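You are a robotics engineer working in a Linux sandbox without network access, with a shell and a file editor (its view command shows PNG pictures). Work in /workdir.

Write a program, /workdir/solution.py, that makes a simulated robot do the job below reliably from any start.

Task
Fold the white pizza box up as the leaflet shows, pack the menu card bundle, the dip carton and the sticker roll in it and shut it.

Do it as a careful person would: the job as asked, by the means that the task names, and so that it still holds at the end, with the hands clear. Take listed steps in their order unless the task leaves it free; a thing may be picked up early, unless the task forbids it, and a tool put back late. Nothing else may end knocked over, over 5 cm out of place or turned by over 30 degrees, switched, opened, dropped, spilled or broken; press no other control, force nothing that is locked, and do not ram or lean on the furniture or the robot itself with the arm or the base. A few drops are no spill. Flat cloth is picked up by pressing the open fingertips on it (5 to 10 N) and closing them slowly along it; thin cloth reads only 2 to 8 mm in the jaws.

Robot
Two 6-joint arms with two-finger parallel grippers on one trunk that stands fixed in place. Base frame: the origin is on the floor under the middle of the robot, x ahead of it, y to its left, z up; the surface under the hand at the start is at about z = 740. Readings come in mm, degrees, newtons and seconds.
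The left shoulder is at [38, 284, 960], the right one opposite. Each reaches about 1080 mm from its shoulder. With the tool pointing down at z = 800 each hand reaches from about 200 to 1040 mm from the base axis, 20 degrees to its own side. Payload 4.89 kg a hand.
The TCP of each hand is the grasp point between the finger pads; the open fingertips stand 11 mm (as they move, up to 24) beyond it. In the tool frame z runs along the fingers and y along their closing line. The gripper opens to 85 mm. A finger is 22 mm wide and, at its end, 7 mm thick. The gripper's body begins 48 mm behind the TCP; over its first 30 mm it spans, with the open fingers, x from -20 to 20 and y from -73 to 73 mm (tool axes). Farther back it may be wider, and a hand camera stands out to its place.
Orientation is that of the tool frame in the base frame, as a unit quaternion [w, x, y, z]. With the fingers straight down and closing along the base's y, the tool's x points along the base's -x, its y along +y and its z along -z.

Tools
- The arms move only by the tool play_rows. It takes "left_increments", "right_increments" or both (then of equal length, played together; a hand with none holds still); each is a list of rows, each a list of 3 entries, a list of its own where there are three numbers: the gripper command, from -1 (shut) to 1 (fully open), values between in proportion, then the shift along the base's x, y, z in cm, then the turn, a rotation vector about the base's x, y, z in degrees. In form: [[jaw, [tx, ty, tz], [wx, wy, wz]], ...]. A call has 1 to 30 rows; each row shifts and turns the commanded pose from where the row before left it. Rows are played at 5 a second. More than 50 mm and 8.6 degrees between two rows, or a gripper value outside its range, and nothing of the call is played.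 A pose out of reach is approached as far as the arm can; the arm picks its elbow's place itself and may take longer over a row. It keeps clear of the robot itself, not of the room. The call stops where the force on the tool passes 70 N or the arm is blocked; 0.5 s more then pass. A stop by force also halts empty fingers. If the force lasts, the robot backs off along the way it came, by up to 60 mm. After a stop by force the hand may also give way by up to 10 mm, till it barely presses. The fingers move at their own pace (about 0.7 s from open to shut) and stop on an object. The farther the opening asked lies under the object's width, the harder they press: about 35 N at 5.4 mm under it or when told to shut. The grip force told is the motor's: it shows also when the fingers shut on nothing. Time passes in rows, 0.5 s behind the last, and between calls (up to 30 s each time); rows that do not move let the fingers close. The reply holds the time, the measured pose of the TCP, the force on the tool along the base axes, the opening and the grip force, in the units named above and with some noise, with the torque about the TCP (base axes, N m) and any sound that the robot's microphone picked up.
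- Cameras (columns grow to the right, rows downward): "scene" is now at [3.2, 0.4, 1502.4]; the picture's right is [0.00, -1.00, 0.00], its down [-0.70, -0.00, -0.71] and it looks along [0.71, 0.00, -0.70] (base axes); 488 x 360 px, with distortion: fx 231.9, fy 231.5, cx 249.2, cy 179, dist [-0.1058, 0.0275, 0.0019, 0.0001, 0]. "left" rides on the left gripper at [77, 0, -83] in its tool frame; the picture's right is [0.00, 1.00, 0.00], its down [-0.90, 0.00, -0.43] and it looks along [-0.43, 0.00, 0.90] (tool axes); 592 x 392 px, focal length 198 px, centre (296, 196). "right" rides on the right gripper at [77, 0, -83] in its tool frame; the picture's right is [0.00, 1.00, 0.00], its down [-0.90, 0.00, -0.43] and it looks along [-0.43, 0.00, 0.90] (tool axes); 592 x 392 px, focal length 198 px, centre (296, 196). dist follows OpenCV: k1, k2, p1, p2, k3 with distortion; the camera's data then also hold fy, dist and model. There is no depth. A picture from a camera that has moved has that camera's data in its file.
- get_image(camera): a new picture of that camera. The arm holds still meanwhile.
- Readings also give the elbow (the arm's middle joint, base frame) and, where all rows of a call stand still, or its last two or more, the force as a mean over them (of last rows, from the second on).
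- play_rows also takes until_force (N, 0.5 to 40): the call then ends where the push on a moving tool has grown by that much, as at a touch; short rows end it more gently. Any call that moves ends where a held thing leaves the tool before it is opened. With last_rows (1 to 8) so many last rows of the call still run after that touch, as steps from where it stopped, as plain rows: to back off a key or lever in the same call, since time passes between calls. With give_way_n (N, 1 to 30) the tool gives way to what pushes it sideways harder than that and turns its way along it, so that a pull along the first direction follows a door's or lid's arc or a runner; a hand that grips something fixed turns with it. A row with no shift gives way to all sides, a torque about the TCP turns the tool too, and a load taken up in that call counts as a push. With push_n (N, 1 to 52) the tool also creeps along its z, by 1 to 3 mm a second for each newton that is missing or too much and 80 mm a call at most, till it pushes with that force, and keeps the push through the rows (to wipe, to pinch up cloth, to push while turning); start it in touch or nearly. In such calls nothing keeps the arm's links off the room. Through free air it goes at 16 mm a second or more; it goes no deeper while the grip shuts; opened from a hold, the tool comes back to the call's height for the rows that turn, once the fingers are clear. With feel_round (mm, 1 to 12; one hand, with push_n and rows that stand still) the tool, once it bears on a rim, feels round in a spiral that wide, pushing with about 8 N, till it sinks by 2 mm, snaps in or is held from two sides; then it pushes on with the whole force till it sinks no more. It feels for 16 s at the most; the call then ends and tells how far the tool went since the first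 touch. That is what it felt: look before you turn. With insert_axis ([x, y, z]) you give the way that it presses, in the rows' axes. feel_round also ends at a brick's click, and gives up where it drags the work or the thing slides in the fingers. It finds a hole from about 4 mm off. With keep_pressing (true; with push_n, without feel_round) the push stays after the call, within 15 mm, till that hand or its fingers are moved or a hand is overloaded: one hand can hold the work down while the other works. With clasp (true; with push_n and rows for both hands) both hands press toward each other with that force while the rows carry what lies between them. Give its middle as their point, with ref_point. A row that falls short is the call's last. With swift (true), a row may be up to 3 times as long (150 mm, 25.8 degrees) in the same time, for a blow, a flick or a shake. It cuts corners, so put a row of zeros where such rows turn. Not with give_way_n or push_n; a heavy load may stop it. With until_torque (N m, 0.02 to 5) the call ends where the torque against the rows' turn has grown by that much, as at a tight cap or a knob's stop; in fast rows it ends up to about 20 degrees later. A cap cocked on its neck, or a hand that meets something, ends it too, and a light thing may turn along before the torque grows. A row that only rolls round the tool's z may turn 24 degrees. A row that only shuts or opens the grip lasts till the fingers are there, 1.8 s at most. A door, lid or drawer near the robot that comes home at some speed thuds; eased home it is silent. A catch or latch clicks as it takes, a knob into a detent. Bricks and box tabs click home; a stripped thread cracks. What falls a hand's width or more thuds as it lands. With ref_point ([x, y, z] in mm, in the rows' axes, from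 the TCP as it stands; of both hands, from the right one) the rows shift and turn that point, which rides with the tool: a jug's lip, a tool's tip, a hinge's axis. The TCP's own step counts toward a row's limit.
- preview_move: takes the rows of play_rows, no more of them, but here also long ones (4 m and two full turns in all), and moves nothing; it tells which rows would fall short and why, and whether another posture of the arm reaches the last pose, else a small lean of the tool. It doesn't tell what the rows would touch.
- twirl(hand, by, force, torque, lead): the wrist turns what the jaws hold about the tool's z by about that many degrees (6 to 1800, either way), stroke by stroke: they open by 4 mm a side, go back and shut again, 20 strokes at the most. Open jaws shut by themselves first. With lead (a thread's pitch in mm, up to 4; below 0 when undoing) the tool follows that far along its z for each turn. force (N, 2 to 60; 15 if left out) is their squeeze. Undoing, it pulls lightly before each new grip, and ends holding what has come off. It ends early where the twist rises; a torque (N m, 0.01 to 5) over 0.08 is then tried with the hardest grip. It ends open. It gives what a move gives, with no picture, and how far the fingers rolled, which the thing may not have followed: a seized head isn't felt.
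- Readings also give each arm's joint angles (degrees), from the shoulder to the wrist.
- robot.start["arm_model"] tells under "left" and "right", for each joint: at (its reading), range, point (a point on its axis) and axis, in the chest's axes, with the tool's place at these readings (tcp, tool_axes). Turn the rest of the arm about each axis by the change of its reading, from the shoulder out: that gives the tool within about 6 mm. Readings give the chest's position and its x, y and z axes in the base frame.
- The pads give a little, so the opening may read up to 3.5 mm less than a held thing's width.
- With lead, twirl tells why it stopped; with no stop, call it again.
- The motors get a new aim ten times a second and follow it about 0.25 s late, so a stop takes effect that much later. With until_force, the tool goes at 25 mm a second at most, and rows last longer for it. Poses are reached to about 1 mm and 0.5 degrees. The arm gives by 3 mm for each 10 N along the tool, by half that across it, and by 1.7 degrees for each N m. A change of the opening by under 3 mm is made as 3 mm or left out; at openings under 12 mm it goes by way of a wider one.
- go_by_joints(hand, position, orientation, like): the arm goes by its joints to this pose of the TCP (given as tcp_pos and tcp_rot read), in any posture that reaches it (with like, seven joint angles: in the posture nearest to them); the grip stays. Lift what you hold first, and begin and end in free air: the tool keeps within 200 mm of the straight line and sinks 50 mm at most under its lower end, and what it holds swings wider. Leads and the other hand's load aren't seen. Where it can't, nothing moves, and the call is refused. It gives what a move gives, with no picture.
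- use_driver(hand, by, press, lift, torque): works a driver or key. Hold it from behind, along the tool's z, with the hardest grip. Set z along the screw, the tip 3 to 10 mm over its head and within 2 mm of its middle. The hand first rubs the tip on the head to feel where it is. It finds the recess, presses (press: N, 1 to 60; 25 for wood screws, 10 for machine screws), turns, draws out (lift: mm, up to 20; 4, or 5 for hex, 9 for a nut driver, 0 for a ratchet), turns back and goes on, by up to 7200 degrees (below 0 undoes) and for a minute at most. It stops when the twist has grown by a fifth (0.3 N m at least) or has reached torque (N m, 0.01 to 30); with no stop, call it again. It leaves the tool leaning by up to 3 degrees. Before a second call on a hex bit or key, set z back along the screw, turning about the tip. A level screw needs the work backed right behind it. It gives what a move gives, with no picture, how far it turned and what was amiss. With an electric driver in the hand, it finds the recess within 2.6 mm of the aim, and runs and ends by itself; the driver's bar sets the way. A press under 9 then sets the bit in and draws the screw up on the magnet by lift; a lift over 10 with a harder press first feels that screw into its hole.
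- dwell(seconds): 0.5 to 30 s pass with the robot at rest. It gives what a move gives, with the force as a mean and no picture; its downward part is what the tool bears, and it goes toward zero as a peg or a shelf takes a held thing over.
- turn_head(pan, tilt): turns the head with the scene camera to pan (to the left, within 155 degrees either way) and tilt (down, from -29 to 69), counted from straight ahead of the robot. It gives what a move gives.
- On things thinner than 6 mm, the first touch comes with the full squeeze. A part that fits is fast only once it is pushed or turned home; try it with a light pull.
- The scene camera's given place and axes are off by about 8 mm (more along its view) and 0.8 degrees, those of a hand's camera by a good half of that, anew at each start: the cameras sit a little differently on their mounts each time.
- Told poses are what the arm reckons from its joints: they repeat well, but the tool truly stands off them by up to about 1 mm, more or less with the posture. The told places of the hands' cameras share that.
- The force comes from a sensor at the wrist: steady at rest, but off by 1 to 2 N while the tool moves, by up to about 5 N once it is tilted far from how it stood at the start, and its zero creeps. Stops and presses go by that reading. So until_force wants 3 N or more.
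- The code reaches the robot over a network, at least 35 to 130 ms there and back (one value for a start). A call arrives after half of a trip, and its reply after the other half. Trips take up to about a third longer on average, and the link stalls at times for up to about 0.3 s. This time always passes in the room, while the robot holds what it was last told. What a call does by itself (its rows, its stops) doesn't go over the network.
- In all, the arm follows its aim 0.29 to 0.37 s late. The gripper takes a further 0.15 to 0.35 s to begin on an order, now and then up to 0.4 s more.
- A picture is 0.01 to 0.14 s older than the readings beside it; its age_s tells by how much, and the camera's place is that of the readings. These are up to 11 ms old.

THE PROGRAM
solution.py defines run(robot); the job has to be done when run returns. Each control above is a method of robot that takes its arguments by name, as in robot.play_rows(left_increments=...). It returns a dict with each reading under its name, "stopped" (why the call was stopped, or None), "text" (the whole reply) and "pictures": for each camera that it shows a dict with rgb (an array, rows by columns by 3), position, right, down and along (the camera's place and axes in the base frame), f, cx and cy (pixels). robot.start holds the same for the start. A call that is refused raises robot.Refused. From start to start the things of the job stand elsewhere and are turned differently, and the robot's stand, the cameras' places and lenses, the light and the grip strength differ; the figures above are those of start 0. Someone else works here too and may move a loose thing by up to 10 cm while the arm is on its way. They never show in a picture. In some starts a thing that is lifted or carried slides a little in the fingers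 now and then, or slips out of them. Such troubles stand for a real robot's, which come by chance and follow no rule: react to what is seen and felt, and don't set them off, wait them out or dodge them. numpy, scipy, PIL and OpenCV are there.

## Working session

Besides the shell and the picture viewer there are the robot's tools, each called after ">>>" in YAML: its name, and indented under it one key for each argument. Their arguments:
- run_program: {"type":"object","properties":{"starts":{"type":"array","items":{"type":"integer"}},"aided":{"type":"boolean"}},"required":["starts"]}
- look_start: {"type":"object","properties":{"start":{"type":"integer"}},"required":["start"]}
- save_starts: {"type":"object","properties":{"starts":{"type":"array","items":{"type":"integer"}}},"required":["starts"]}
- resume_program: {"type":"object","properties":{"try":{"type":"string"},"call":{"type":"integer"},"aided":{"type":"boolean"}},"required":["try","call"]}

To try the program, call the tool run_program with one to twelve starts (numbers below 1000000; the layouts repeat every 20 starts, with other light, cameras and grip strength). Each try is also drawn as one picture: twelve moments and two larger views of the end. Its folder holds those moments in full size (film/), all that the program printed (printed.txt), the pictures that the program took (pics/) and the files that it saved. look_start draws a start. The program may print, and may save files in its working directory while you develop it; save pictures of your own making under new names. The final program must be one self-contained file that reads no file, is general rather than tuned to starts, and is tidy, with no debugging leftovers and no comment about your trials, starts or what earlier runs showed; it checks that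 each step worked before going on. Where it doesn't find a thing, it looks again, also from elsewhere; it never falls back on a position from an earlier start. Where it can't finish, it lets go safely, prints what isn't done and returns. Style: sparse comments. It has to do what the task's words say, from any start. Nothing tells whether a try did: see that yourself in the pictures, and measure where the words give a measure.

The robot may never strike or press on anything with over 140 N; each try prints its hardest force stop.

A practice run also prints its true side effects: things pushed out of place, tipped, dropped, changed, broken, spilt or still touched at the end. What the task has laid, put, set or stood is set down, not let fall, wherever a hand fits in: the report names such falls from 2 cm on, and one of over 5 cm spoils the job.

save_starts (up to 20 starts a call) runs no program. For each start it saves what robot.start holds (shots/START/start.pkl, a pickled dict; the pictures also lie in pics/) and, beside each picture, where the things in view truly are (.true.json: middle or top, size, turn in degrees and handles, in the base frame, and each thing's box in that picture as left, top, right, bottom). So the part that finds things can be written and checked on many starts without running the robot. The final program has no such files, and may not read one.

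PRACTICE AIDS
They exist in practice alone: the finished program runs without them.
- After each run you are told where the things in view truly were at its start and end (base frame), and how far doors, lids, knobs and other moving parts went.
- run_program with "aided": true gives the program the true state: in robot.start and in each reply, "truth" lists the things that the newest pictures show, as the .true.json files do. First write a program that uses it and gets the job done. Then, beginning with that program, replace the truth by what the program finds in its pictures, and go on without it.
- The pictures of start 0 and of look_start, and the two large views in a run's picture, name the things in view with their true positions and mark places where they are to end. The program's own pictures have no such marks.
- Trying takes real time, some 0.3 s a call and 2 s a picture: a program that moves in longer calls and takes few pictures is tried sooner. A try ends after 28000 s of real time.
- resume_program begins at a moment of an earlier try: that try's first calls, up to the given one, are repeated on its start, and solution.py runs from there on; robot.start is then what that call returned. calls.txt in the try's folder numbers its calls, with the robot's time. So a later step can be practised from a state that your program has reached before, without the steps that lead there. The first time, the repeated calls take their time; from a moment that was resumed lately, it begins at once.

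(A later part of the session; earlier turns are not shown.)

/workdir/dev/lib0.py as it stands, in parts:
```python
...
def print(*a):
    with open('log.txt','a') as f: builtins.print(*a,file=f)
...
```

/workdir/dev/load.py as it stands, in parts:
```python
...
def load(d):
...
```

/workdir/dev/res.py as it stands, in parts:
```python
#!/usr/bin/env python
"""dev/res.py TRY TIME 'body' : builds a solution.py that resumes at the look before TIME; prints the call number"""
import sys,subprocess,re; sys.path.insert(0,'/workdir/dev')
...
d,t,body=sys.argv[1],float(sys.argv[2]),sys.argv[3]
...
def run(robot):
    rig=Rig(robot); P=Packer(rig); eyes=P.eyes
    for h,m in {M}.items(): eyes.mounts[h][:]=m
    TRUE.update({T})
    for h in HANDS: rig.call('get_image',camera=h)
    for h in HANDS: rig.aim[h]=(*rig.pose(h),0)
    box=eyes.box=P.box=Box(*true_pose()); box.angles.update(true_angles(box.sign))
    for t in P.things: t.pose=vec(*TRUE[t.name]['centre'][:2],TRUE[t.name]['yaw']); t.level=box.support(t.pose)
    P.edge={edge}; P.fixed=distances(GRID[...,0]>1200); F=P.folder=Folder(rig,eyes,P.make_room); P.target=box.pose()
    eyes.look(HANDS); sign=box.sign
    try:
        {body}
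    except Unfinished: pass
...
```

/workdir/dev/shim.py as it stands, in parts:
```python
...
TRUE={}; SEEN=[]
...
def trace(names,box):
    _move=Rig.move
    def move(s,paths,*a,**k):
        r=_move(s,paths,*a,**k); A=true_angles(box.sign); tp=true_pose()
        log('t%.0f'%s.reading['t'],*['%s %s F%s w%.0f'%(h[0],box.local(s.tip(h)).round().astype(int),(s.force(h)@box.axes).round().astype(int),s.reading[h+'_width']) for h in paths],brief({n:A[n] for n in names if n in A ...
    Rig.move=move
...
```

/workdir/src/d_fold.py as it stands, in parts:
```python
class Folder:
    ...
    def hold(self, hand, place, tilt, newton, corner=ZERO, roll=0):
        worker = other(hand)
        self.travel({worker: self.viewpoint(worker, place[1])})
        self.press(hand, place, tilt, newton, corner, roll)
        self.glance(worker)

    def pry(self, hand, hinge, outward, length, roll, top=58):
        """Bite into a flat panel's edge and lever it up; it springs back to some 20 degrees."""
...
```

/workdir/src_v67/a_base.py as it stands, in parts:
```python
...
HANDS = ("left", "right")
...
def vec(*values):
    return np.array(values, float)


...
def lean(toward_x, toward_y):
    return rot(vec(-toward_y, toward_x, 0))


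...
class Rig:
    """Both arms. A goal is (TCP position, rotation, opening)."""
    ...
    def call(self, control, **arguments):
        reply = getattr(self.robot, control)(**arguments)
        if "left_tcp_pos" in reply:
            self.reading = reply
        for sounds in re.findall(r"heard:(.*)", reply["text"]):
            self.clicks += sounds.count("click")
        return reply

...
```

>>> run_program:
  starts: [100,101,102,103,104,105]

```text
start 100: the program ran to its end; ended at 754 s after 384 calls; force stops 0; side effects: none; picture: runs/070_start100/film.png
truly, at the start (base frame, mm): white pizza box middle [698.0, -119.0, 741.0], turned -13.0 degrees; menu card bundle middle [751.0, 433.0, 749.0], turned -164.0 degrees; white pizza box inside top [699.0, -118.0, 743.0], turned -13.0 degrees; dip carton middle [906.0, -383.0, 752.0], turned -28.0 degrees; sticker roll middle [688.0, -443.0, 751.0], turned 106.0 degrees; white pizza box left lid wing middle [651.0, 133.0, 741.0], turned to 0.0 degrees (shut 90.0, open 0.0); white pizza box lid middle [751.0, 106.0, 741.0], turned to 0.0 degrees (shut 90.0, open 0.0); white pizza box left back ear middle [615.0, 21.0, 741.0], turned to 0.0 degrees (shut 90.0, open 0.0); white pizza box inner wall middle [658.0, -292.0, 741.0], turned to -0.0 degrees (shut 90.0, open 0.0); white pizza box lid flap middle [775.0, 212.0, 741.0], turned to 0.0 degrees (shut 90.0, open 0.0); white pizza box wall top middle [665.0, -264.0, 741.0], turned to -0.0 degrees (shut 90.0, open 0.0); white pizza box back wall middle [725.0, -4.0, 741.0], turned to -0.0 degrees (shut 90.0, open 0.0); white pizza box front wall middle [672.0, -235.0, 741.0], turned to -0.0 degrees (shut 90.0, open 0.0);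 white pizza box right front ear middle [782.0, -259.0, 741.0], turned to -0.0 degrees (shut 90.0, open 0.0); white pizza box right lid wing middle [851.0, 86.0, 741.0], turned to 0.0 degrees (shut 90.0, open 0.0); white pizza box left front ear middle [562.0, -208.0, 741.0], turned to -0.0 degrees (shut 90.0, open 0.0)
truly, at the end (base frame, mm): white pizza box lid middle [714.0, -101.0, 796.0], turned to 91.1 degrees (shut 90.0, open 0.0); white pizza box wall top middle [712.0, -197.0, 795.0], turned to 89.8 degrees (shut 90.0, open 0.0); white pizza box lid flap middle [712.0, -188.0, 776.0], turned to 88.4 degrees (shut 90.0, open 0.0); white pizza box right side middle [800.0, -110.0, 768.0], turned to 89.2 degrees (shut 90.0, open 0.0); white pizza box inner wall middle [712.0, -193.0, 768.0], turned to 89.4 degrees (shut 90.0, open 0.0); white pizza box front wall middle [712.0, -200.0, 768.0], turned to 89.5 degrees (shut 90.0, open 0.0); white pizza box left lid wing middle [635.0, -103.0, 776.0], turned to 99.3 degrees (shut 90.0, open 0.0); white pizza box back wall middle [715.0, -15.0, 768.0], turned to 87.6 degrees (shut 90.0, open 0.0); white pizza box left side middle [627.0, -106.0, 768.0], turned to 89.3 degrees (shut 90.0, open 0.0); leaflet middle [1057.0, -12.0, 873.0], turned -82.0 degrees
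truly, parts that move: white pizza box left lid wing turns from 90 (shut) to 0 (open) degrees: 0 at the start, 0 to 169.3 on the way, 99.3 at the end; white pizza box lid turns from 90 (shut) to 0 (open) degrees: 0 at the start, -2.3 to 91.1 on the way, 91.1 at the end; white pizza box left back ear turns from 90 (shut) to 0 (open) degrees: 0 at the start, -42.1 to 158 on the way, 89.4 at the end; white pizza box inner wall turns from 90 (shut) to 0 (open) degrees: -0 at the start, -0 to 123.5 on the way, 89.4 at the end; white pizza box lid flap turns from 90 (shut) to 0 (open) degrees: 0 at the start, 0 to 108.5 on the way, 88.4 at the end; white pizza box wall top turns from 90 (shut) to 0 (open) degrees: -0 at the start, -0 to 91.1 on the way, 89.8 at the end; white pizza box back wall turns from 90 (shut) to 0 (open) degrees: -0 at the start, -0.2 to 90.5 on the way, 87.6 at the end; white pizza box front wall turns from 90 (shut) to 0 (open) degrees: -0 at the start, -0.3 to 90.6 on the way, 89.5 at the end
The box is folded, packed and shut.

start 101: the program ran to its end; ended at 764 s after 395 calls; force stops 0; side effects: none; picture: runs/070_start101/film.png
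truly, at the start (base frame, mm): white pizza box middle [662.0, -16.0, 741.0], turned -21.0 degrees; menu card bundle middle [778.0, 455.0, 749.0], turned 146.0 degrees; white pizza box inside top [663.0, -14.0, 743.0], turned -21.0 degrees; dip carton middle [669.0, -277.0, 752.0], turned 20.0 degrees; sticker roll middle [807.0, -380.0, 751.0], turned 124.0 degrees; white pizza box inner wall middle [600.0, -182.0, 741.0], turned to -0.0 degrees (shut 90.0, open 0.0); white pizza box wall top middle [610.0, -155.0, 741.0], turned to -0.0 degrees (shut 90.0, open 0.0); white pizza box front wall middle [620.0, -127.0, 741.0], turned to -0.0 degrees (shut 90.0, open 0.0); white pizza box left lid wing middle [648.0, 240.0, 741.0], turned to 0.0 degrees (shut 90.0, open 0.0); white pizza box right front ear middle [727.0, -166.0, 741.0], turned to -0.0 degrees (shut 90.0, open 0.0); white pizza box left back ear middle [598.0, 134.0, 741.0], turned to 0.0 degrees (shut 90.0, open 0.0); white pizza box lid middle [743.0, 201.0, 741.0], turned to 0.0 degrees (shut 90.0, open 0.0); white pizza box left front ear middle [515.0, -86.0, 741.0], turned to -0.0 degrees (shut 90.0, open 0.0); white pizza box lid flap middle [782.0, 302.0, 741.0], turned to 0.0 degrees (shut 90.0, open 0.0); white pizza box back wall middle [704.0, 95.0, 741.0], turned to -0.0 degrees (shut 90.0, open 0.0); white pizza box right side middle [768.0, -56.0, 741.0], turned to 0.0 degrees (shut 90.0, open 0.0)
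truly, at the end (base frame, mm): white pizza box lid middle [627.0, 39.0, 796.0], turned to 91.5 degrees (shut 90.0, open 0.0); white pizza box wall top middle [624.0, -57.0, 794.0], turned to 91.1 degrees (shut 90.0, open 0.0); white pizza box lid flap middle [625.0, -48.0, 775.0], turned to 88.1 degrees (shut 90.0, open 0.0); white pizza box right side middle [714.0, 29.0, 768.0], turned to 89.4 degrees (shut 90.0, open 0.0); white pizza box inner wall middle [625.0, -53.0, 768.0], turned to 88.1 degrees (shut 90.0, open 0.0); white pizza box front wall middle [624.0, -60.0, 768.0], turned to 89.5 degrees (shut 90.0, open 0.0); white pizza box left lid wing middle [549.0, 37.0, 776.0], turned to 100.0 degrees (shut 90.0, open 0.0); white pizza box left side middle [540.0, 34.0, 768.0], turned to 89.4 degrees (shut 90.0, open 0.0); white pizza box back wall middle [630.0, 125.0, 768.0], turned to 87.6 degrees (shut 90.0, open 0.0); leaflet middle [985.0, -5.0, 873.0], turned -105.0 degrees
truly, parts that move: white pizza box inner wall turns from 90 (shut) to 0 (open) degrees: -0 at the start, -0 to 124.8 on the way, 88.1 at the end; white pizza box wall top turns from 90 (shut) to 0 (open) degrees: -0 at the start, -0 to 92.5 on the way, 91.1 at the end; white pizza box front wall turns from 90 (shut) to 0 (open) degrees: -0 at the start, -0.4 to 90.5 on the way, 89.5 at the end; white pizza box left lid wing turns from 90 (shut) to 0 (open) degrees: 0 at the start, 0 to 170.3 on the way, 100 at the end; white pizza box right front ear turns from 90 (shut) to 0 (open) degrees: -0 at the start, -30.2 to 148.9 on the way, 89.6 at the end; white pizza box left back ear turns from 90 (shut) to 0 (open) degrees: 0 at the start, -45.7 to 156.9 on the way, 89.5 at the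 end; white pizza box lid turns from 90 (shut) to 0 (open) degrees: 0 at the start, -2.2 to 91.5 on the way, 91.5 at the end; white pizza box left front ear turns from 90 (shut) to 0 (open) degrees: -0 at the start, -45.7 to 157.5 on the way, 89.6 at the end
The box is folded, packed and shut.

start 102: the program ran to its end; ended at 772 s after 400 calls; force stops 1, the hardest at 70 N; side effects: none; picture: runs/070_start102/film.png
truly, at the start (base frame, mm): white pizza box middle [749.0, -28.0, 741.0], turned -4.0 degrees; menu card bundle middle [823.0, 450.0, 749.0], turned 126.0 degrees; white pizza box inside top [750.0, -26.0, 743.0], turned -4.0 degrees; dip carton middle [813.0, -311.0, 752.0], turned -75.0 degrees; sticker roll middle [660.0, -333.0, 751.0], turned -5.0 degrees; white pizza box left lid wing middle [664.0, 214.0, 741.0], turned to 0.0 degrees (shut 90.0, open 0.0); white pizza box left back ear middle [645.0, 98.0, 741.0], turned to 0.0 degrees (shut 90.0, open 0.0); white pizza box lid middle [767.0, 203.0, 741.0], turned to 0.0 degrees (shut 90.0, open 0.0); white pizza box lid flap middle [775.0, 311.0, 741.0], turned to 0.0 degrees (shut 90.0, open 0.0); white pizza box left front ear middle [628.0, -137.0, 741.0], turned to -0.0 degrees (shut 90.0, open 0.0); white pizza box back wall middle [758.0, 90.0, 741.0], turned to -0.0 degrees (shut 90.0, open 0.0); white pizza box left side middle [637.0, -19.0, 741.0], turned to 0.0 degrees (shut 90.0, open 0.0); white pizza box inner wall middle [736.0, -205.0, 741.0], turned to -0.0 degrees (shut 90.0, open 0.0); white pizza box wall top middle [738.0, -175.0, 741.0], turned to -0.0 degrees (shut 90.0, open 0.0); white pizza box front wall middle [741.0, -146.0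, 741.0], turned to -0.0 degrees (shut 90.0, open 0.0); white pizza box right lid wing middle [869.0, 199.0, 741.0], turned to 0.0 degrees (shut 90.0, open 0.0)
truly, at the end (base frame, mm): white pizza box lid middle [698.0, -59.0, 796.0], turned to 91.3 degrees (shut 90.0, open 0.0); white pizza box wall top middle [697.0, -155.0, 795.0], turned to 89.7 degrees (shut 90.0, open 0.0); white pizza box lid flap middle [697.0, -146.0, 776.0], turned to 88.2 degrees (shut 90.0, open 0.0); white pizza box right side middle [785.0, -67.0, 768.0], turned to 89.2 degrees (shut 90.0, open 0.0); white pizza box inner wall middle [697.0, -151.0, 768.0], turned to 89.5 degrees (shut 90.0, open 0.0); white pizza box front wall middle [697.0, -158.0, 768.0], turned to 89.5 degrees (shut 90.0, open 0.0); white pizza box left lid wing middle [620.0, -62.0, 776.0], turned to 99.2 degrees (shut 90.0, open 0.0); white pizza box back wall middle [699.0, 26.0, 768.0], turned to 87.6 degrees (shut 90.0, open 0.0); white pizza box left side middle [611.0, -65.0, 768.0], turned to 89.2 degrees (shut 90.0, open 0.0); leaflet middle [1095.0, 12.0, 873.0], turned -103.0 degrees
truly, parts that move: white pizza box left lid wing turns from 90 (shut) to 0 (open) degrees: 0 at the start, 0 to 168.9 on the way, 99.2 at the end; white pizza box left back ear turns from 90 (shut) to 0 (open) degrees: 0 at the start, -47.3 to 157.6 on the way, 89.4 at the end; white pizza box lid turns from 90 (shut) to 0 (open) degrees: 0 at the start, -2.5 to 91.3 on the way, 91.3 at the end; white pizza box lid flap turns from 90 (shut) to 0 (open) degrees: 0 at the start, 0 to 110.4 on the way, 88.2 at the end; white pizza box left front ear turns from 90 (shut) to 0 (open) degrees: -0 at the start, -47.4 to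 158 on the way, 89.6 at the end; white pizza box back wall turns from 90 (shut) to 0 (open) degrees: -0 at the start, -0.9 to 90.5 on the way, 87.6 at the end; white pizza box left side turns from 90 (shut) to 0 (open) degrees: 0 at the start, 0 to 151.6 on the way, 89.2 at the end; white pizza box inner wall turns from 90 (shut) to 0 (open) degrees: -0 at the start, -0 to 124.3 on the way, 89.5 at the end
The box is folded, packed and shut.

start 103: the program ran to its end; ended at 783 s after 401 calls; force stops 1, the hardest at 75 N; side effects: none; picture: runs/070_start103/film.png
truly, at the start (base frame, mm): white pizza box middle [557.0, 6.0, 741.0], turned 0.0 degrees; menu card bundle middle [640.0, 437.0, 749.0], turned -67.0 degrees; white pizza box inside top [557.0, 8.0, 743.0], turned 0.0 degrees; dip carton middle [513.0, -328.0, 752.0], turned -14.0 degrees; sticker roll middle [740.0, -170.0, 751.0], turned 114.0 degrees; white pizza box lid middle [559.0, 238.0, 741.0], turned to 0.0 degrees (shut 90.0, open 0.0); white pizza box inner wall middle [557.0, -171.0, 741.0], turned to -0.0 degrees (shut 90.0, open 0.0); white pizza box back wall middle [558.0, 125.0, 741.0], turned to -0.0 degrees (shut 90.0, open 0.0); white pizza box left lid wing middle [456.0, 242.0, 741.0], turned to 0.0 degrees (shut 90.0, open 0.0); white pizza box left back ear middle [445.0, 125.0, 741.0], turned to 0.0 degrees (shut 90.0, open 0.0); white pizza box wall top middle [557.0, -142.0, 741.0], turned to -0.0 degrees (shut 90.0, open 0.0); white pizza box right front ear middle [670.0, -112.0, 741.0], turned to -0.0 degrees (shut 90.0, open 0.0); white pizza box right lid wing middle [661.0, 241.0, 741.0], turned to 0.0 degrees (shut 90.0, open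 0.0); white pizza box lid flap middle [559.0, 346.0, 741.0], turned to 0.0 degrees (shut 90.0, open 0.0); white pizza box right back ear middle [671.0, 123.0, 741.0], turned to 0.0 degrees (shut 90.0, open 0.0); white pizza box front wall middle [557.0, -112.0, 741.0], turned to -0.0 degrees (shut 90.0, open 0.0)
truly, at the end (base frame, mm): white pizza box lid middle [534.0, -25.0, 796.0], turned to 91.4 degrees (shut 90.0, open 0.0); white pizza box wall top middle [534.0, -120.0, 795.0], turned to 89.8 degrees (shut 90.0, open 0.0); white pizza box lid flap middle [534.0, -112.0, 775.0], turned to 88.1 degrees (shut 90.0, open 0.0); white pizza box right side middle [621.0, -32.0, 768.0], turned to 89.2 degrees (shut 90.0, open 0.0); white pizza box inner wall middle [534.0, -117.0, 768.0], turned to 89.4 degrees (shut 90.0, open 0.0); white pizza box front wall middle [534.0, -124.0, 768.0], turned to 89.5 degrees (shut 90.0, open 0.0); white pizza box left lid wing middle [455.0, -29.0, 776.0], turned to 99.8 degrees (shut 90.0, open 0.0); white pizza box left side middle [447.0, -32.0, 768.0], turned to 89.3 degrees (shut 90.0, open 0.0); white pizza box back wall middle [534.0, 61.0, 768.0], turned to 87.6 degrees (shut 90.0, open 0.0); leaflet middle [879.0, 122.0, 873.0], turned -92.0 degrees
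truly, parts that move: white pizza box lid turns from 90 (shut) to 0 (open) degrees: 0 at the start, -2.2 to 91.4 on the way, 91.4 at the end; white pizza box inner wall turns from 90 (shut) to 0 (open) degrees: -0 at the start, -0 to 123 on the way, 89.4 at the end; white pizza box back wall turns from 90 (shut) to 0 (open) degrees: -0 at the start, -0.8 to 90.5 on the way, 87.6 at the end; white pizza box left lid wing turns from 90 (shut) to 0 (open) degrees: 0 at the start, 0 to 170.1 on the way, 99.8 at the end; white pizza box left back ear turns from 90 (shut) to 0 (open) degrees: 0 at the start, -47.7 to 155.1 on the way, 89.4 at the end; white pizza box wall top turns from 90 (shut) to 0 (open) degrees: -0 at the start, -0 to 91.2 on the way, 89.8 at the end; white pizza box right front ear turns from 90 (shut) to 0 (open) degrees: -0 at the start, -43.3 to 146.2 on the way, 89.6 at the end; white pizza box right lid wing turns from 90 (shut) to 0 (open) degrees: 0 at the start, 0 to 170.3 on the way, 100 at the end
The box is folded, packed and shut.

start 104: the program ran to its end; ended at 384 s after 203 calls; force stops 0; side effects: none; picture: runs/070_start104/film.png
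truly, at the start (base frame, mm): white pizza box middle [727.0, 13.0, 741.0], turned 12.0 degrees; menu card bundle middle [746.0, 489.0, 749.0], turned 18.0 degrees; white pizza box inside top [726.0, 15.0, 743.0], turned 12.0 degrees; dip carton middle [809.0, -241.0, 752.0], turned -173.0 degrees; sticker roll middle [1022.0, -136.0, 751.0], turned -53.0 degrees; white pizza box left lid wing middle [578.0, 222.0, 741.0], turned to 0.0 degrees (shut 90.0, open 0.0); white pizza box left back ear middle [592.0, 105.0, 741.0], turned to 0.0 degrees (shut 90.0, open 0.0); white pizza box lid middle [680.0, 239.0, 741.0], turned to -0.0 degrees (shut 90.0, open 0.0); white pizza box lid flap middle [658.0, 346.0, 741.0], turned to 0.0 degrees (shut 90.0, open 0.0); white pizza box left front ear middle [640.0, -125.0, 741.0], turned to -0.0 degrees (shut 90.0, open 0.0); white pizza box back wall middle [703.0, 129.0, 741.0], turned to -0.0 degrees (shut 90.0, open 0.0); white pizza box left side middle [616.0, -10.0, 741.0], turned to -0.0 degrees (shut 90.0, open 0.0); white pizza box inner wall middle [763.0, -161.0, 741.0], turned to -0.0 degrees (shut 90.0, open 0.0); white pizza box wall top middle [757.0, -132.0, 741.0], turned to -0.0 degrees (shut 90.0, open 0.0); white pizza box right lid wing middle [780.0, 264.0, 741.0], turned to 0.0 degrees (shut 90.0, open 0.0); white pizza box front wall middle [751.0, -103.0, 741.0], turned to -0.0 degrees (shut 90.0, open 0.0)
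truly, at the end (base frame, mm): white pizza box middle [719.0, -86.0, 742.0], turned 1.0 degrees; menu card bundle middle [746.0, 489.0, 749.0], turned 18.0 degrees; white pizza box inside top [719.0, -85.0, 743.0], turned 1.0 degrees; dip carton middle [855.0, -348.0, 752.0], turned -171.0 degrees; sticker roll middle [1022.0, -136.0, 751.0], turned -53.0 degrees; white pizza box right front ear middle [781.0, -177.0, 771.0], turned to 83.5 degrees (shut 90.0, open 0.0); white pizza box right side middle [808.0, -85.0, 768.0], turned to 84.3 degrees (shut 90.0, open 0.0); white pizza box left front ear middle [660.0, -177.0, 771.0], turned to 87.6 degrees (shut 90.0, open 0.0); white pizza box right back ear middle [778.0, 5.0, 771.0], turned to 84.6 degrees (shut 90.0, open 0.0); white pizza box lid middle [716.0, 145.0, 741.0], turned to 0.0 degrees (shut 90.0, open 0.0); white pizza box left side middle [629.0, -88.0, 768.0], turned to 83.3 degrees (shut 90.0, open 0.0); white pizza box right lid wing middle [818.0, 150.0, 742.0], turned to 0.1 degrees (shut 90.0, open 0.0); white pizza box front wall middle [721.0, -205.0, 742.0], turned to 0.0 degrees (shut 90.0, open 0.0); white pizza box left back ear middle [657.0, 3.0, 771.0], turned to 86.4 degrees (shut 90.0, open 0.0); white pizza box lid flap middle [714.0, 253.0, 742.0], turned to 0.0 degrees (shut 90.0, open 0.0); white pizza box wall top middle [721.0, -235.0, 742.0], turned to 0.7 degrees (shut 90.0, open 0.0)
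truly, parts that move: white pizza box left lid wing turns from 90 (shut) to 0 (open) degrees: 0 at the start, 0 to 0.1 on the way, 0.1 at the end; white pizza box left back ear turns from 90 (shut) to 0 (open) degrees: 0 at the start, -34.8 to 154.3 on the way, 86.4 at the end; white pizza box lid turns from 90 (shut) to 0 (open) degrees: -0 at the start, -0.1 to -0 on the way, 0 at the end; white pizza box lid flap turns from 90 (shut) to 0 (open) degrees: 0 at the start, 0 to 0 on the way, 0 at the end; white pizza box left front ear turns from 90 (shut) to 0 (open) degrees: -0 at the start, -34.8 to 156.8 on the way, 87.6 at the end; white pizza box back wall turns from 90 (shut) to 0 (open) degrees: -0 at the start, -0 to 0.1 on the way, -0 at the end; white pizza box left side turns from 90 (shut) to 0 (open) degrees: -0 at the start, -0 to 148.5 on the way, 83.3 at the end; white pizza box inner wall turns from 90 (shut) to 0 (open) degrees: -0 at the start, -0 to 46.4 on the way, 20.1 at the end
Not done: the inner wall's tabs have not clicked home.

start 105: the program ran to its end; ended at 813 s after 393 calls; force stops 0; side effects: none; picture: runs/070_start105/film.png
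truly, at the start (base frame, mm): white pizza box middle [638.0, 94.0, 741.0], turned -161.0 degrees; menu card bundle middle [711.0, 379.0, 749.0], turned 111.0 degrees; white pizza box inside top [638.0, 92.0, 743.0], turned -161.0 degrees; dip carton middle [633.0, -351.0, 752.0], turned -51.0 degrees; sticker roll middle [832.0, -350.0, 751.0], turned 135.0 degrees; white pizza box right lid wing middle [617.0, -162.0, 741.0], turned to 0.0 degrees (shut 90.0, open 0.0); white pizza box front wall middle [600.0, 206.0, 741.0], turned to -0.0 degrees (shut 90.0, open 0.0); white pizza box wall top middle [590.0, 234.0, 741.0], turned to -0.0 degrees (shut 90.0, open 0.0); white pizza box left front ear middle [707.0, 242.0, 741.0], turned to -0.0 degrees (shut 90.0, open 0.0); white pizza box inner wall middle [580.0, 262.0, 741.0], turned to -0.0 degrees (shut 90.0, open 0.0); white pizza box lid flap middle [748.0, -228.0, 741.0], turned to 0.0 degrees (shut 90.0, open 0.0); white pizza box left side middle [745.0, 130.0, 741.0], turned to 0.0 degrees (shut 90.0, open 0.0); white pizza box lid middle [713.0, -125.0, 741.0], turned to 0.0 degrees (shut 90.0, open 0.0); white pizza box right front ear middle [493.0, 168.0, 741.0], turned to -0.0 degrees (shut 90.0, open 0.0); white pizza box right back ear middle [569.0, -54.0, 741.0], turned to 0.0 degrees (shut 90.0, open 0.0); white pizza box right side middle [531.0, 57.0, 741.0], turned to 0.0 degrees (shut 90.0, open 0.0)
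truly, at the end (base frame, mm): white pizza box lid middle [624.0, 94.0, 796.0], turned to 91.5 degrees (shut 90.0, open 0.0); white pizza box wall top middle [621.0, 190.0, 794.0], turned to 91.8 degrees (shut 90.0, open 0.0); white pizza box lid flap middle [621.0, 181.0, 775.0], turned to 88.1 degrees (shut 90.0, open 0.0); white pizza box left side middle [711.0, 104.0, 768.0], turned to 89.5 degrees (shut 90.0, open 0.0); white pizza box inner wall middle [621.0, 186.0, 768.0], turned to 87.4 degrees (shut 90.0, open 0.0); white pizza box front wall middle [621.0, 193.0, 768.0], turned to 89.5 degrees (shut 90.0, open 0.0); white pizza box right lid wing middle [546.0, 95.0, 775.0], turned to 100.5 degrees (shut 90.0, open 0.0); white pizza box right side middle [537.0, 98.0, 768.0], turned to 89.5 degrees (shut 90.0, open 0.0); white pizza box back wall middle [627.0, 8.0, 768.0], turned to 87.6 degrees (shut 90.0, open 0.0); leaflet middle [1023.0, -104.0, 873.0], turned -85.0 degrees
truly, parts that move: white pizza box right lid wing turns from 90 (shut) to 0 (open) degrees: 0 at the start, 0 to 171.1 on the way, 100.5 at the end; white pizza box front wall turns from 90 (shut) to 0 (open) degrees: -0 at the start, -0.4 to 90.5 on the way, 89.5 at the end; white pizza box wall top turns from 90 (shut) to 0 (open) degrees: -0 at the start, -0.1 to 93 on the way, 91.8 at the end; white pizza box left front ear turns from 90 (shut) to 0 (open) degrees: -0 at the start, -39.4 to 149 on the way, 89.6 at the end; white pizza box inner wall turns from 90 (shut) to 0 (open) degrees: -0 at the start, -0 to 124.4 on the way, 87.4 at the end; white pizza box lid flap turns from 90 (shut) to 0 (open) degrees: 0 at the start, 0 to 109.4 on the way, 88.1 at the end; white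 pizza box left side turns from 90 (shut) to 0 (open) degrees: 0 at the start, 0 to 149.6 on the way, 89.5 at the end; white pizza box lid turns from 90 (shut) to 0 (open) degrees: 0 at the start, -2.5 to 91.5 on the way, 91.5 at the end
The box is folded, packed and shut.
```

```bash
cd /workdir && dev/sum 6
```

```text
== 070_start100 The box is folded, packed and shut.
   blank [ 697.7 -118.8 346.8] edge 552.0 target [ 715. -100. 360.] room [104, 89, 88] 76 | t86 ns87 nfe-19 nbe-19 | t135 fs87 ffe-17 fbe-17 | t214 nfe91 nbe86 ffe87 fbe81 ns88 fs84 | clickclick | t309 fw89 ns89 fs89 | t360 flap34 | t402 bw17 lid1 flap29 | t442 bw-1 lid1 flap31 | t492 nw101 | t541 fw100 | t584 flap56 | t626 bw19 lid-4 flap55 | t754 bw86 lid90 flap70
== 070_start101 The box is folded, packed and shut.
   blank [662.3 -16.1 339.4] edge 504.0 target [622.3 40. 360. ] room [62, 33, 183] 94 | t90 ns88 nfe-21 nbe-21 | t139 fs85 ffe-12 fbe-14 | t217 nfe90 nbe84 ffe88 fbe81 ns86 fs83 | clickclick | t308 fw89 ns90 fs88 | t359 flap37 | t401 bw18 lid-0 flap32 | t440 bw1 lid-0 flap35 | t490 nw101 | t539 fw101 | t580 flap57 | t621 bw18 lid-2 flap56 | 
   TROUBLE a finger has come down on something
   | 
   MOVED sticker [ 808. -379. 0.] [ 804. -328. 0.] level 0
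   | t764 bw86 lid89 flap70
== 070_start102 The box is folded, packed and shut.
   blank [750.1 -27.6 356. ] edge 416.0 target [695.1 -60. 360. ] room [81, 22, 16] 0 | t89 ns88 nfe-22 nbe-22 | t138 fs88 ffe-21 fbe-22 | t216 nfe87 nbe87 ffe87 fbe82 ns83 fs85 | 
   STOP 240.8 stopped in row 7 (left hand): the force on the tool passed its limit at 70 N (the readings are from after the [0.3, 1.5, 3.6] [0.0, 1.5, 2.
   | 
   TROUBLE stopped in row 7 (left hand): the force on the tool passed its limit at 70 N (the readings are from after the stop); the commanded pose is now
   | t246 fw2 ns83 fs85 | clickclick | t337 fw88 ns89 fs89 | t387 flap35 | t430 bw17 lid2 flap28 | t468 bw-0 lid1 flap32 | t518 nw100 | t566 fw100 | t608 flap55 | t649 bw18 lid-2 flap52 | t772 bw87 lid89 flap69
== 070_start103 The box is folded, packed and shut.
   blank [557.5 6.5 -0.3] edge 408.0 target [532.5 -20. -0. ] room [35, 48, 32] 88 | t91 ns88 nfe-22 nbe-22 | t139 fs87 ffe-18 fbe-18 | t218 nfe91 nbe84 ffe87 fbe79 ns83 fs85 | clickclick | t313 fw89 ns89 fs89 | t364 flap35 | t407 bw17 lid1 flap30 | t446 bw-1 lid1 flap33 | 
   STOP 468.9 stopped in row 5 (left hand): the force on the tool passed its limit at 75 N (the readings are from after the [0.6, -0.5, 2.1] [-2.7, -0.5,
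   | 
   TROUBLE stopped in row 5 (left hand): the force on the tool passed its limit at 75 N (the readings are from after the stop); the commanded pose is now
   | t473 nw-0 | t523 nw101 | t572 fw100 | t615 flap56 | t657 bw17 lid-1 flap54 | t782 bw87 lid89 flap70
== 070_start104 Not done: the inner wall's tabs have not clicked home.
   blank [726.1 13.9 11.7] edge 608.0 target [ 718. -100. 0.] room [105, 0, 110] 110 | 
   RESTARTS [0.84, 0.84, 0.84, 0.84, 0.84, 0.84]
   | t115 ns86 nfe-15 nbe-14 | t163 fs86 ffe-16 fbe-15 | t242 nfe90 nbe83 ffe89 fbe81 ns83 fs84 | 
   TROUBLE the panel slid off the finger
   | t277 fw4 ns83 fs84 | 
   TROUBLE the panel slid off the finger
   | t312 fw5 ns83 fs84 | 
   TROUBLE the panel slid off the finger
   | t346 fw5 ns83 fs84 | 
   TROUBLE the panel slid off the finger
   | t381 fw5 ns83 fs84 | click
== 070_start105 The box is folded, packed and shut.
   blank [637.2 94.4 198.8] edge 504.0 target [627.2 90. 180. ] room [17, 16, 95] 118 | t108 ns87 nfe-17 nbe-18 | t160 fs87 ffe-18 fbe-17 | t243 nfe95 nbe84 ffe82 fbe82 ns83 fs84 | clickclick | t340 fw89 ns89 fs89 | t393 flap36 | t437 bw18 lid1 flap32 | t479 bw-1 lid1 flap34 | t531 nw100 | t582 fw101 | t627 flap59 | t671 bw18 lid-2 flap58 | t812 bw86 lid90 flap71
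```

```bash
cd /workdir; grep -E "look|TROUBLE" runs/070_start104/log.txt | cut -c1-140 | tail -14; awk '$2>245 && $2<280' runs/070_start104/calls.txt | cut -c1-150; echo; awk '$2>232 && $2<243' runs/070_start102/calls.txt | cut -c1-150; echo; awk '$2>458 && $2<471' runs/070_start103/calls.txt | cut -c1-150
```

```text
look#10 t23 q0.96 [726.  14.  12.] 
look#13 t46 q0.95 [726.  14.  12.] 
look#15 t61 q0.96 [723. -98.   1.] 
look#18 t115 q0.91 [723. -96.   1.]  ns86 nfe-15 nbe-14
look#21 t163 q0.92 [721. -96.   1.]  fs86 ffe-16 fbe-15
look#24 t242 q0.95 [723. -95.   1.]  nfe90 nbe83 ffe89 fbe81 ns83 fs84
TROUBLE the panel slid off the finger
look#27 t277 q0.92 [722. -92.   1.]  fw4 wt3 iw7 ns83 fs84
TROUBLE the panel slid off the finger
look#30 t312 q0.91 [721. -89.   1.]  fw5 wt3 iw4 ns83 fs84
TROUBLE the panel slid off the finger
look#33 t346 q0.88 [719. -87.   1.]  fw5 wt2 iw5 ns83 fs84
TROUBLE the panel slid off the finger
look#36 t381 q0.92 [719. -85.   1.]  fw5 wt4 iw4 ns83 fs84
131 245.9 s play_rows
132 248.0 s play_rows
133 250.7 s play_rows
134 253.0 s play_rows
135 254.7 s play_rows
136 256.6 s play_rows
137 256.7 s get_image
138 260.2 s play_rows
139 263.1 s play_rows
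140 265.1 s play_rows
141 267.2 s play_rows
142 268.2 s play_rows
143 270.9 s play_rows
144 272.0 s play_rows
145 273.9 s play_rows
146 277.4 s play_rows
147 277.6 s get_image
148 277.7 s get_image

124 233.8 s play_rows
125 236.8 s play_rows
126 238.6 s play_rows
127 240.8 s play_rows
128 242.8 s play_rows

239 459.9 s play_rows
240 459.9 s get_image
241 462.3 s play_rows
242 465.3 s play_rows
243 467.5 s play_rows
244 468.9 s play_rows
245 470.2 s play_rows
```

View /workdir/runs/070_start104/film.png

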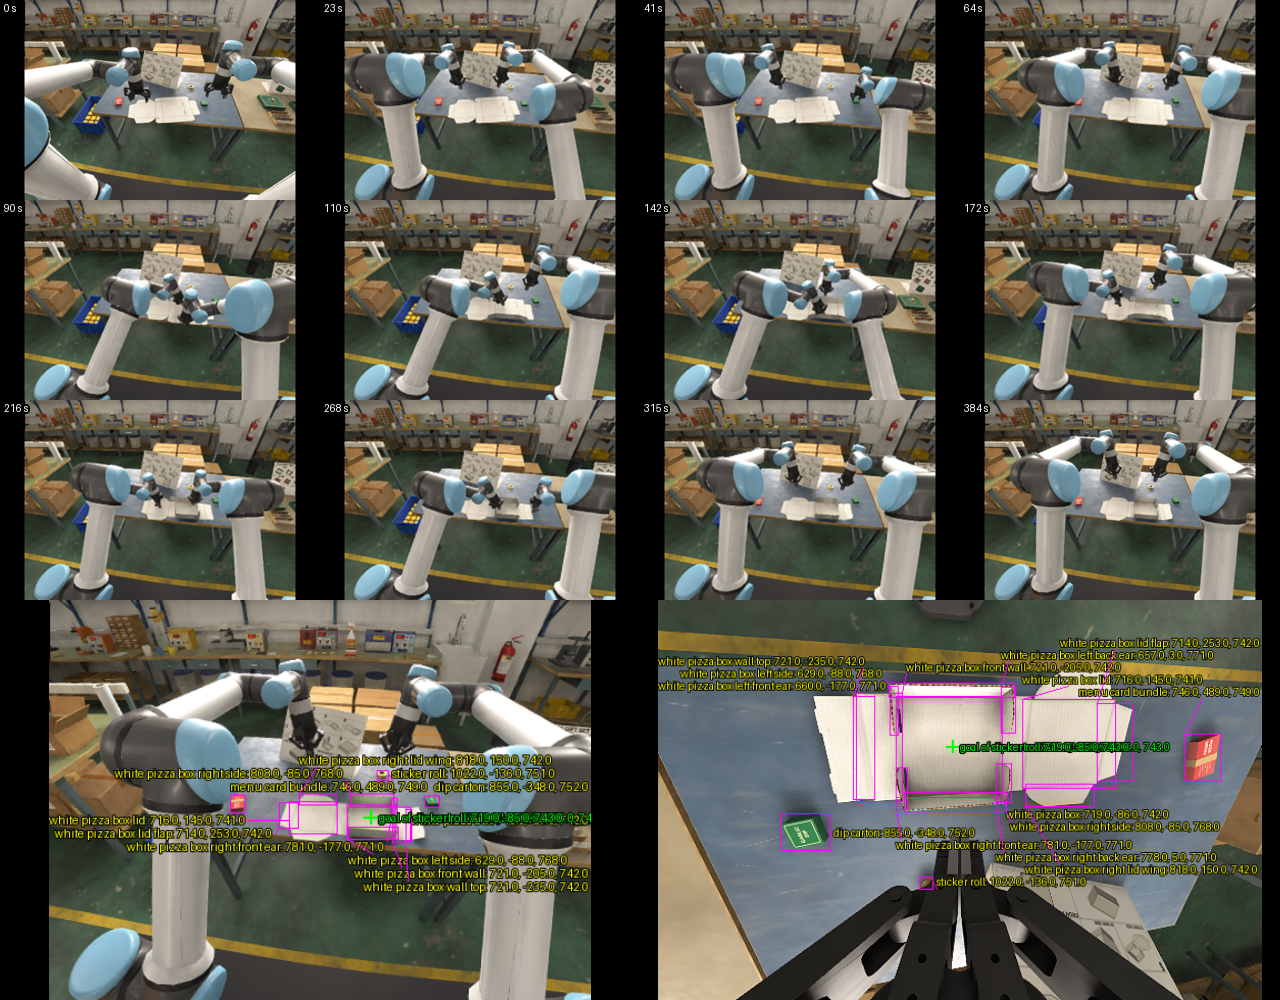

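```bash
cd /workdir && cat > dev/t4.py <<'P'
def body(rig,F,box):
    trace(["front wall","wall top","inner wall"],box)
    m=Rig.move
    def move(s,paths,*a,**k):
        if len(paths)==1 and len(list(paths.values())[0])==10:
            for g in list(paths.values())[0]: m(s,{list(paths)[0]:[g]},*a,**k); s.call('get_image',camera='scene')
            return False
        return m(s,paths,*a,**k)
    Rig.move=move
    F.hold(F.lid_hand, (0, 50, 3), lean(0, 25), 48)
    try: F.pry(F.front_hand, (0, -148), -Y, 53.5, 90, top=60)
    except Trouble: pass
P
cat dev/load.py; python - <<'P'
import sys; sys.path.insert(0,'/workdir/dev')
from load import load
S=load('/workdir/runs/070_start104')
print([(s['t'],s['hand'],s['mount'].round(1).tolist()) for s in S if 240<s['t']<243])
P
grep get_image runs/070_start104/calls.txt | awk '$2>240 && $2<244'
```

```text
import pickle,cv2,numpy as np
def load(d):
    S=[]
    with open(d+'/shots.pkl','rb') as f:
        try:
            while 1: S.append(pickle.load(f))
        except EOFError: pass
    for s in S: s['pic']['rgb']=cv2.imdecode(s['pic']['png'],1)
    return S
[(242.5, 'left', [1.4, -3.1, 2.5, -0.1, 0.2, -0.2]), (242.5, 'right', [1.7, -3.5, -1.5, 0.1, -0.1, 0.1])]
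129 242.6 s get_image
130 242.7 s get_image
```

```bash
cd /workdir && python - <<'P'
s=open('dev/res.py').read()
s=s.replace("    for h in HANDS: rig.call('get_image',camera=h)\n","    for h in ('scene',*HANDS): rig.call('get_image',camera=h)\n")
s=s.replace("t.pose=vec(*TRUE[t.name]['centre'][:2],TRUE[t.name]['yaw']); t.level","t.pose=vec(*TRUE[t.name]['centre'][:2],TRUE[t.name]['yaw']) if t.name in TRUE else vec(1100,0,0); t.level")
open('dev/res.py','w').write(s)
P
dev/res.py 070_start104 242 'body(rig,F,box)' dev/t4.py
```

```text
1433 solution.py
['129 242.6 s get_image', '130 242.7 s get_image']
```

>>> resume_program:
  try: "070_start104"
  call: 130
  aided: true

```text
start 104: the program ran to its end; ended at 278 s after 38 calls; force stops 0; side effects: pizza is still touched; picture: runs/071_start104/film.png
truly, at the start (base frame, mm): white pizza box middle [727.0, 13.0, 741.0], turned 12.0 degrees; menu card bundle middle [746.0, 489.0, 749.0], turned 18.0 degrees; white pizza box inside top [726.0, 15.0, 743.0], turned 12.0 degrees; dip carton middle [809.0, -241.0, 752.0], turned -173.0 degrees; sticker roll middle [1022.0, -136.0, 751.0], turned -53.0 degrees; white pizza box left lid wing middle [578.0, 222.0, 741.0], turned to 0.0 degrees (shut 90.0, open 0.0); white pizza box left back ear middle [592.0, 105.0, 741.0], turned to 0.0 degrees (shut 90.0, open 0.0); white pizza box lid middle [680.0, 239.0, 741.0], turned to -0.0 degrees (shut 90.0, open 0.0); white pizza box lid flap middle [658.0, 346.0, 741.0], turned to 0.0 degrees (shut 90.0, open 0.0); white pizza box left front ear middle [640.0, -125.0, 741.0], turned to -0.0 degrees (shut 90.0, open 0.0); white pizza box back wall middle [703.0, 129.0, 741.0], turned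 to -0.0 degrees (shut 90.0, open 0.0); white pizza box left side middle [616.0, -10.0, 741.0], turned to -0.0 degrees (shut 90.0, open 0.0); white pizza box inner wall middle [763.0, -161.0, 741.0], turned to -0.0 degrees (shut 90.0, open 0.0); white pizza box wall top middle [757.0, -132.0, 741.0], turned to -0.0 degrees (shut 90.0, open 0.0); white pizza box right lid wing middle [780.0, 264.0, 741.0], turned to 0.0 degrees (shut 90.0, open 0.0); white pizza box front wall middle [751.0, -103.0, 741.0], turned to -0.0 degrees (shut 90.0, open 0.0)
truly, at the end (base frame, mm): white pizza box middle [725.0, -92.0, 741.0], turned 1.0 degrees; menu card bundle middle [746.0, 489.0, 749.0], turned 18.0 degrees; white pizza box inside top [725.0, -90.0, 743.0], turned 1.0 degrees; dip carton middle [855.0, -348.0, 752.0], turned -171.0 degrees; sticker roll middle [1022.0, -136.0, 751.0], turned -53.0 degrees; white pizza box back wall middle [723.0, 27.0, 742.0], turned to 0.1 degrees (shut 90.0, open 0.0); white pizza box inner wall middle [727.0, -268.0, 750.0], turned to 19.1 degrees (shut 90.0, open 0.0); white pizza box left back ear middle [663.0, -2.0, 771.0], turned to 86.4 degrees (shut 90.0, open 0.0); white pizza box right back ear middle [783.0, 0.0, 771.0], turned to 84.6 degrees (shut 90.0, open 0.0); white pizza box wall top middle [727.0, -240.0, 742.0], turned to 0.5 degrees (shut 90.0, open 0.0); white pizza box left side middle [635.0, -93.0, 768.0], turned to 83.3 degrees (shut 90.0, open 0.0); white pizza box right side middle [814.0, -90.0, 768.0], turned to 84.3 degrees (shut 90.0, open 0.0); white pizza box front wall middle [726.0, -210.0, 741.0], turned to -0.0 degrees (shut 90.0, open 0.0); white pizza box right front ear middle [786.0, -182.0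, 771.0], turned to 83.5 degrees (shut 90.0, open 0.0); white pizza box left front ear middle [666.0, -182.0, 771.0], turned to 87.6 degrees (shut 90.0, open 0.0); white pizza box lid middle [721.0, 140.0, 742.0], turned to -0.1 degrees (shut 90.0, open 0.0)
truly, parts that move: white pizza box left lid wing turns from 90 (shut) to 0 (open) degrees: 0 at the start, 0 to 0.1 on the way, 0.1 at the end; white pizza box left back ear turns from 90 (shut) to 0 (open) degrees: 0 at the start, -34.8 to 154.3 on the way, 86.4 at the end; white pizza box lid turns from 90 (shut) to 0 (open) degrees: -0 at the start, -0.1 to -0 on the way, -0.1 at the end; white pizza box lid flap turns from 90 (shut) to 0 (open) degrees: 0 at the start, 0 to 0 on the way, 0 at the end; white pizza box left front ear turns from 90 (shut) to 0 (open) degrees: -0 at the start, -34.8 to 156.8 on the way, 87.6 at the end; white pizza box back wall turns from 90 (shut) to 0 (open) degrees: -0 at the start, -0 to 0.1 on the way, 0.1 at the end; white pizza box left side turns from 90 (shut) to 0 (open) degrees: -0 at the start, -0 to 148.5 on the way, 83.3 at the end; white pizza box inner wall turns from 90 (shut) to 0 (open) degrees: -0 at the start, -0 to 45.5 on the way, 19.1 at the end
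```

```bash
cd /workdir && cut -c1-150 $(ls -d runs/* | tail -1)/log.txt | sed -n '1,70p'
```

```text
look#0 t242 q0.96 [723. -95.   1.] [-0.3  1.7 -0.1]
t245 r [ 35 -90 191] F[0 1 0] w0 fw=0 wt=1 iw=0 box [ 0 -2] 0
t247 l [ 0 50 68] F[ 1  0 -1] w0 fw=0 wt=1 iw=0 box [ 0 -2] 0
t249 l [ 0 50 23] F[2 0 0] w0 fw=0 wt=1 iw=0 box [ 0 -2] 0
t252 l [-1 50  4] F[2 0 1] w0 fw=0 wt=1 iw=0 box [ 0 -2] 0
t253 l [ 0 50  2] F[-4 -2 45] w0 fw=0 wt=1 iw=0 box [ 0 -2] 0
t255 r [ 35 -89 191] F[0 1 0] w0 fw=0 wt=1 iw=0 box [ 0 -2] 0
t259 r [  -1 -219   67] F[0 1 1] w0 fw=0 wt=1 iw=0 box [ 1 -1] 0
t262 r [   1 -219   11] F[0 0 1] w0 fw=0 wt=1 iw=0 box [ 1 -1] 0
t264 r [   0 -219    0] F[0 0 2] w0 fw=0 wt=1 iw=0 box [ 1 -1] 0
t266 r [   1 -211   -1] F[ -2 -23   4] w0 fw=-0 wt=0 iw=0 box [1 1] -0
t267 r [   1 -211   -1] F[ -1 -27   4] w0 fw=-0 wt=0 iw=0 box [2 1] 0
t268 r [   1 -210    2] F[  0 -24   1] w0 fw=1 wt=1 iw=1 box [2 3] 0
t269 r [   1 -209    7] F[  0 -24   2] w0 fw=-0 wt=5 iw=5 box [2 3] 0
t270 r [   1 -208   12] F[ -1 -24   4] w0 fw=-0 wt=7 iw=8 box [2 3] -0
t271 r [   1 -206   17] F[ -1 -22   5] w0 fw=-0 wt=10 iw=11 box [2 3] -0
t272 r [   1 -204   22] F[ -1 -23   8] w0 fw=-0 wt=12 iw=13 box [2 3] 0
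t273 r [   2 -201   27] F[ -2 -22  10] w0 fw=-0 wt=14 iw=19 box [2 3] 0
t274 r [   1 -197   32] F[ -1 -18  10] w0 fw=-0 wt=14 iw=26 box [2 3] 0
t275 r [   1 -194   35] F[  0 -14   9] w0 fw=-0 wt=14 iw=32 box [2 3] 0
t276 r [   1 -190   39] F[  0 -11  10] w0 fw=-0 wt=12 iw=39 box [2 3] 0
t277 r [   1 -186   42] F[ 1 -9  9] w0 fw=-0 wt=12 iw=45 box [2 3] 0
t278 r [   0 -211   32] F[0 0 1] w0 fw=-0 wt=0 iw=19 box [2 3] 0
```

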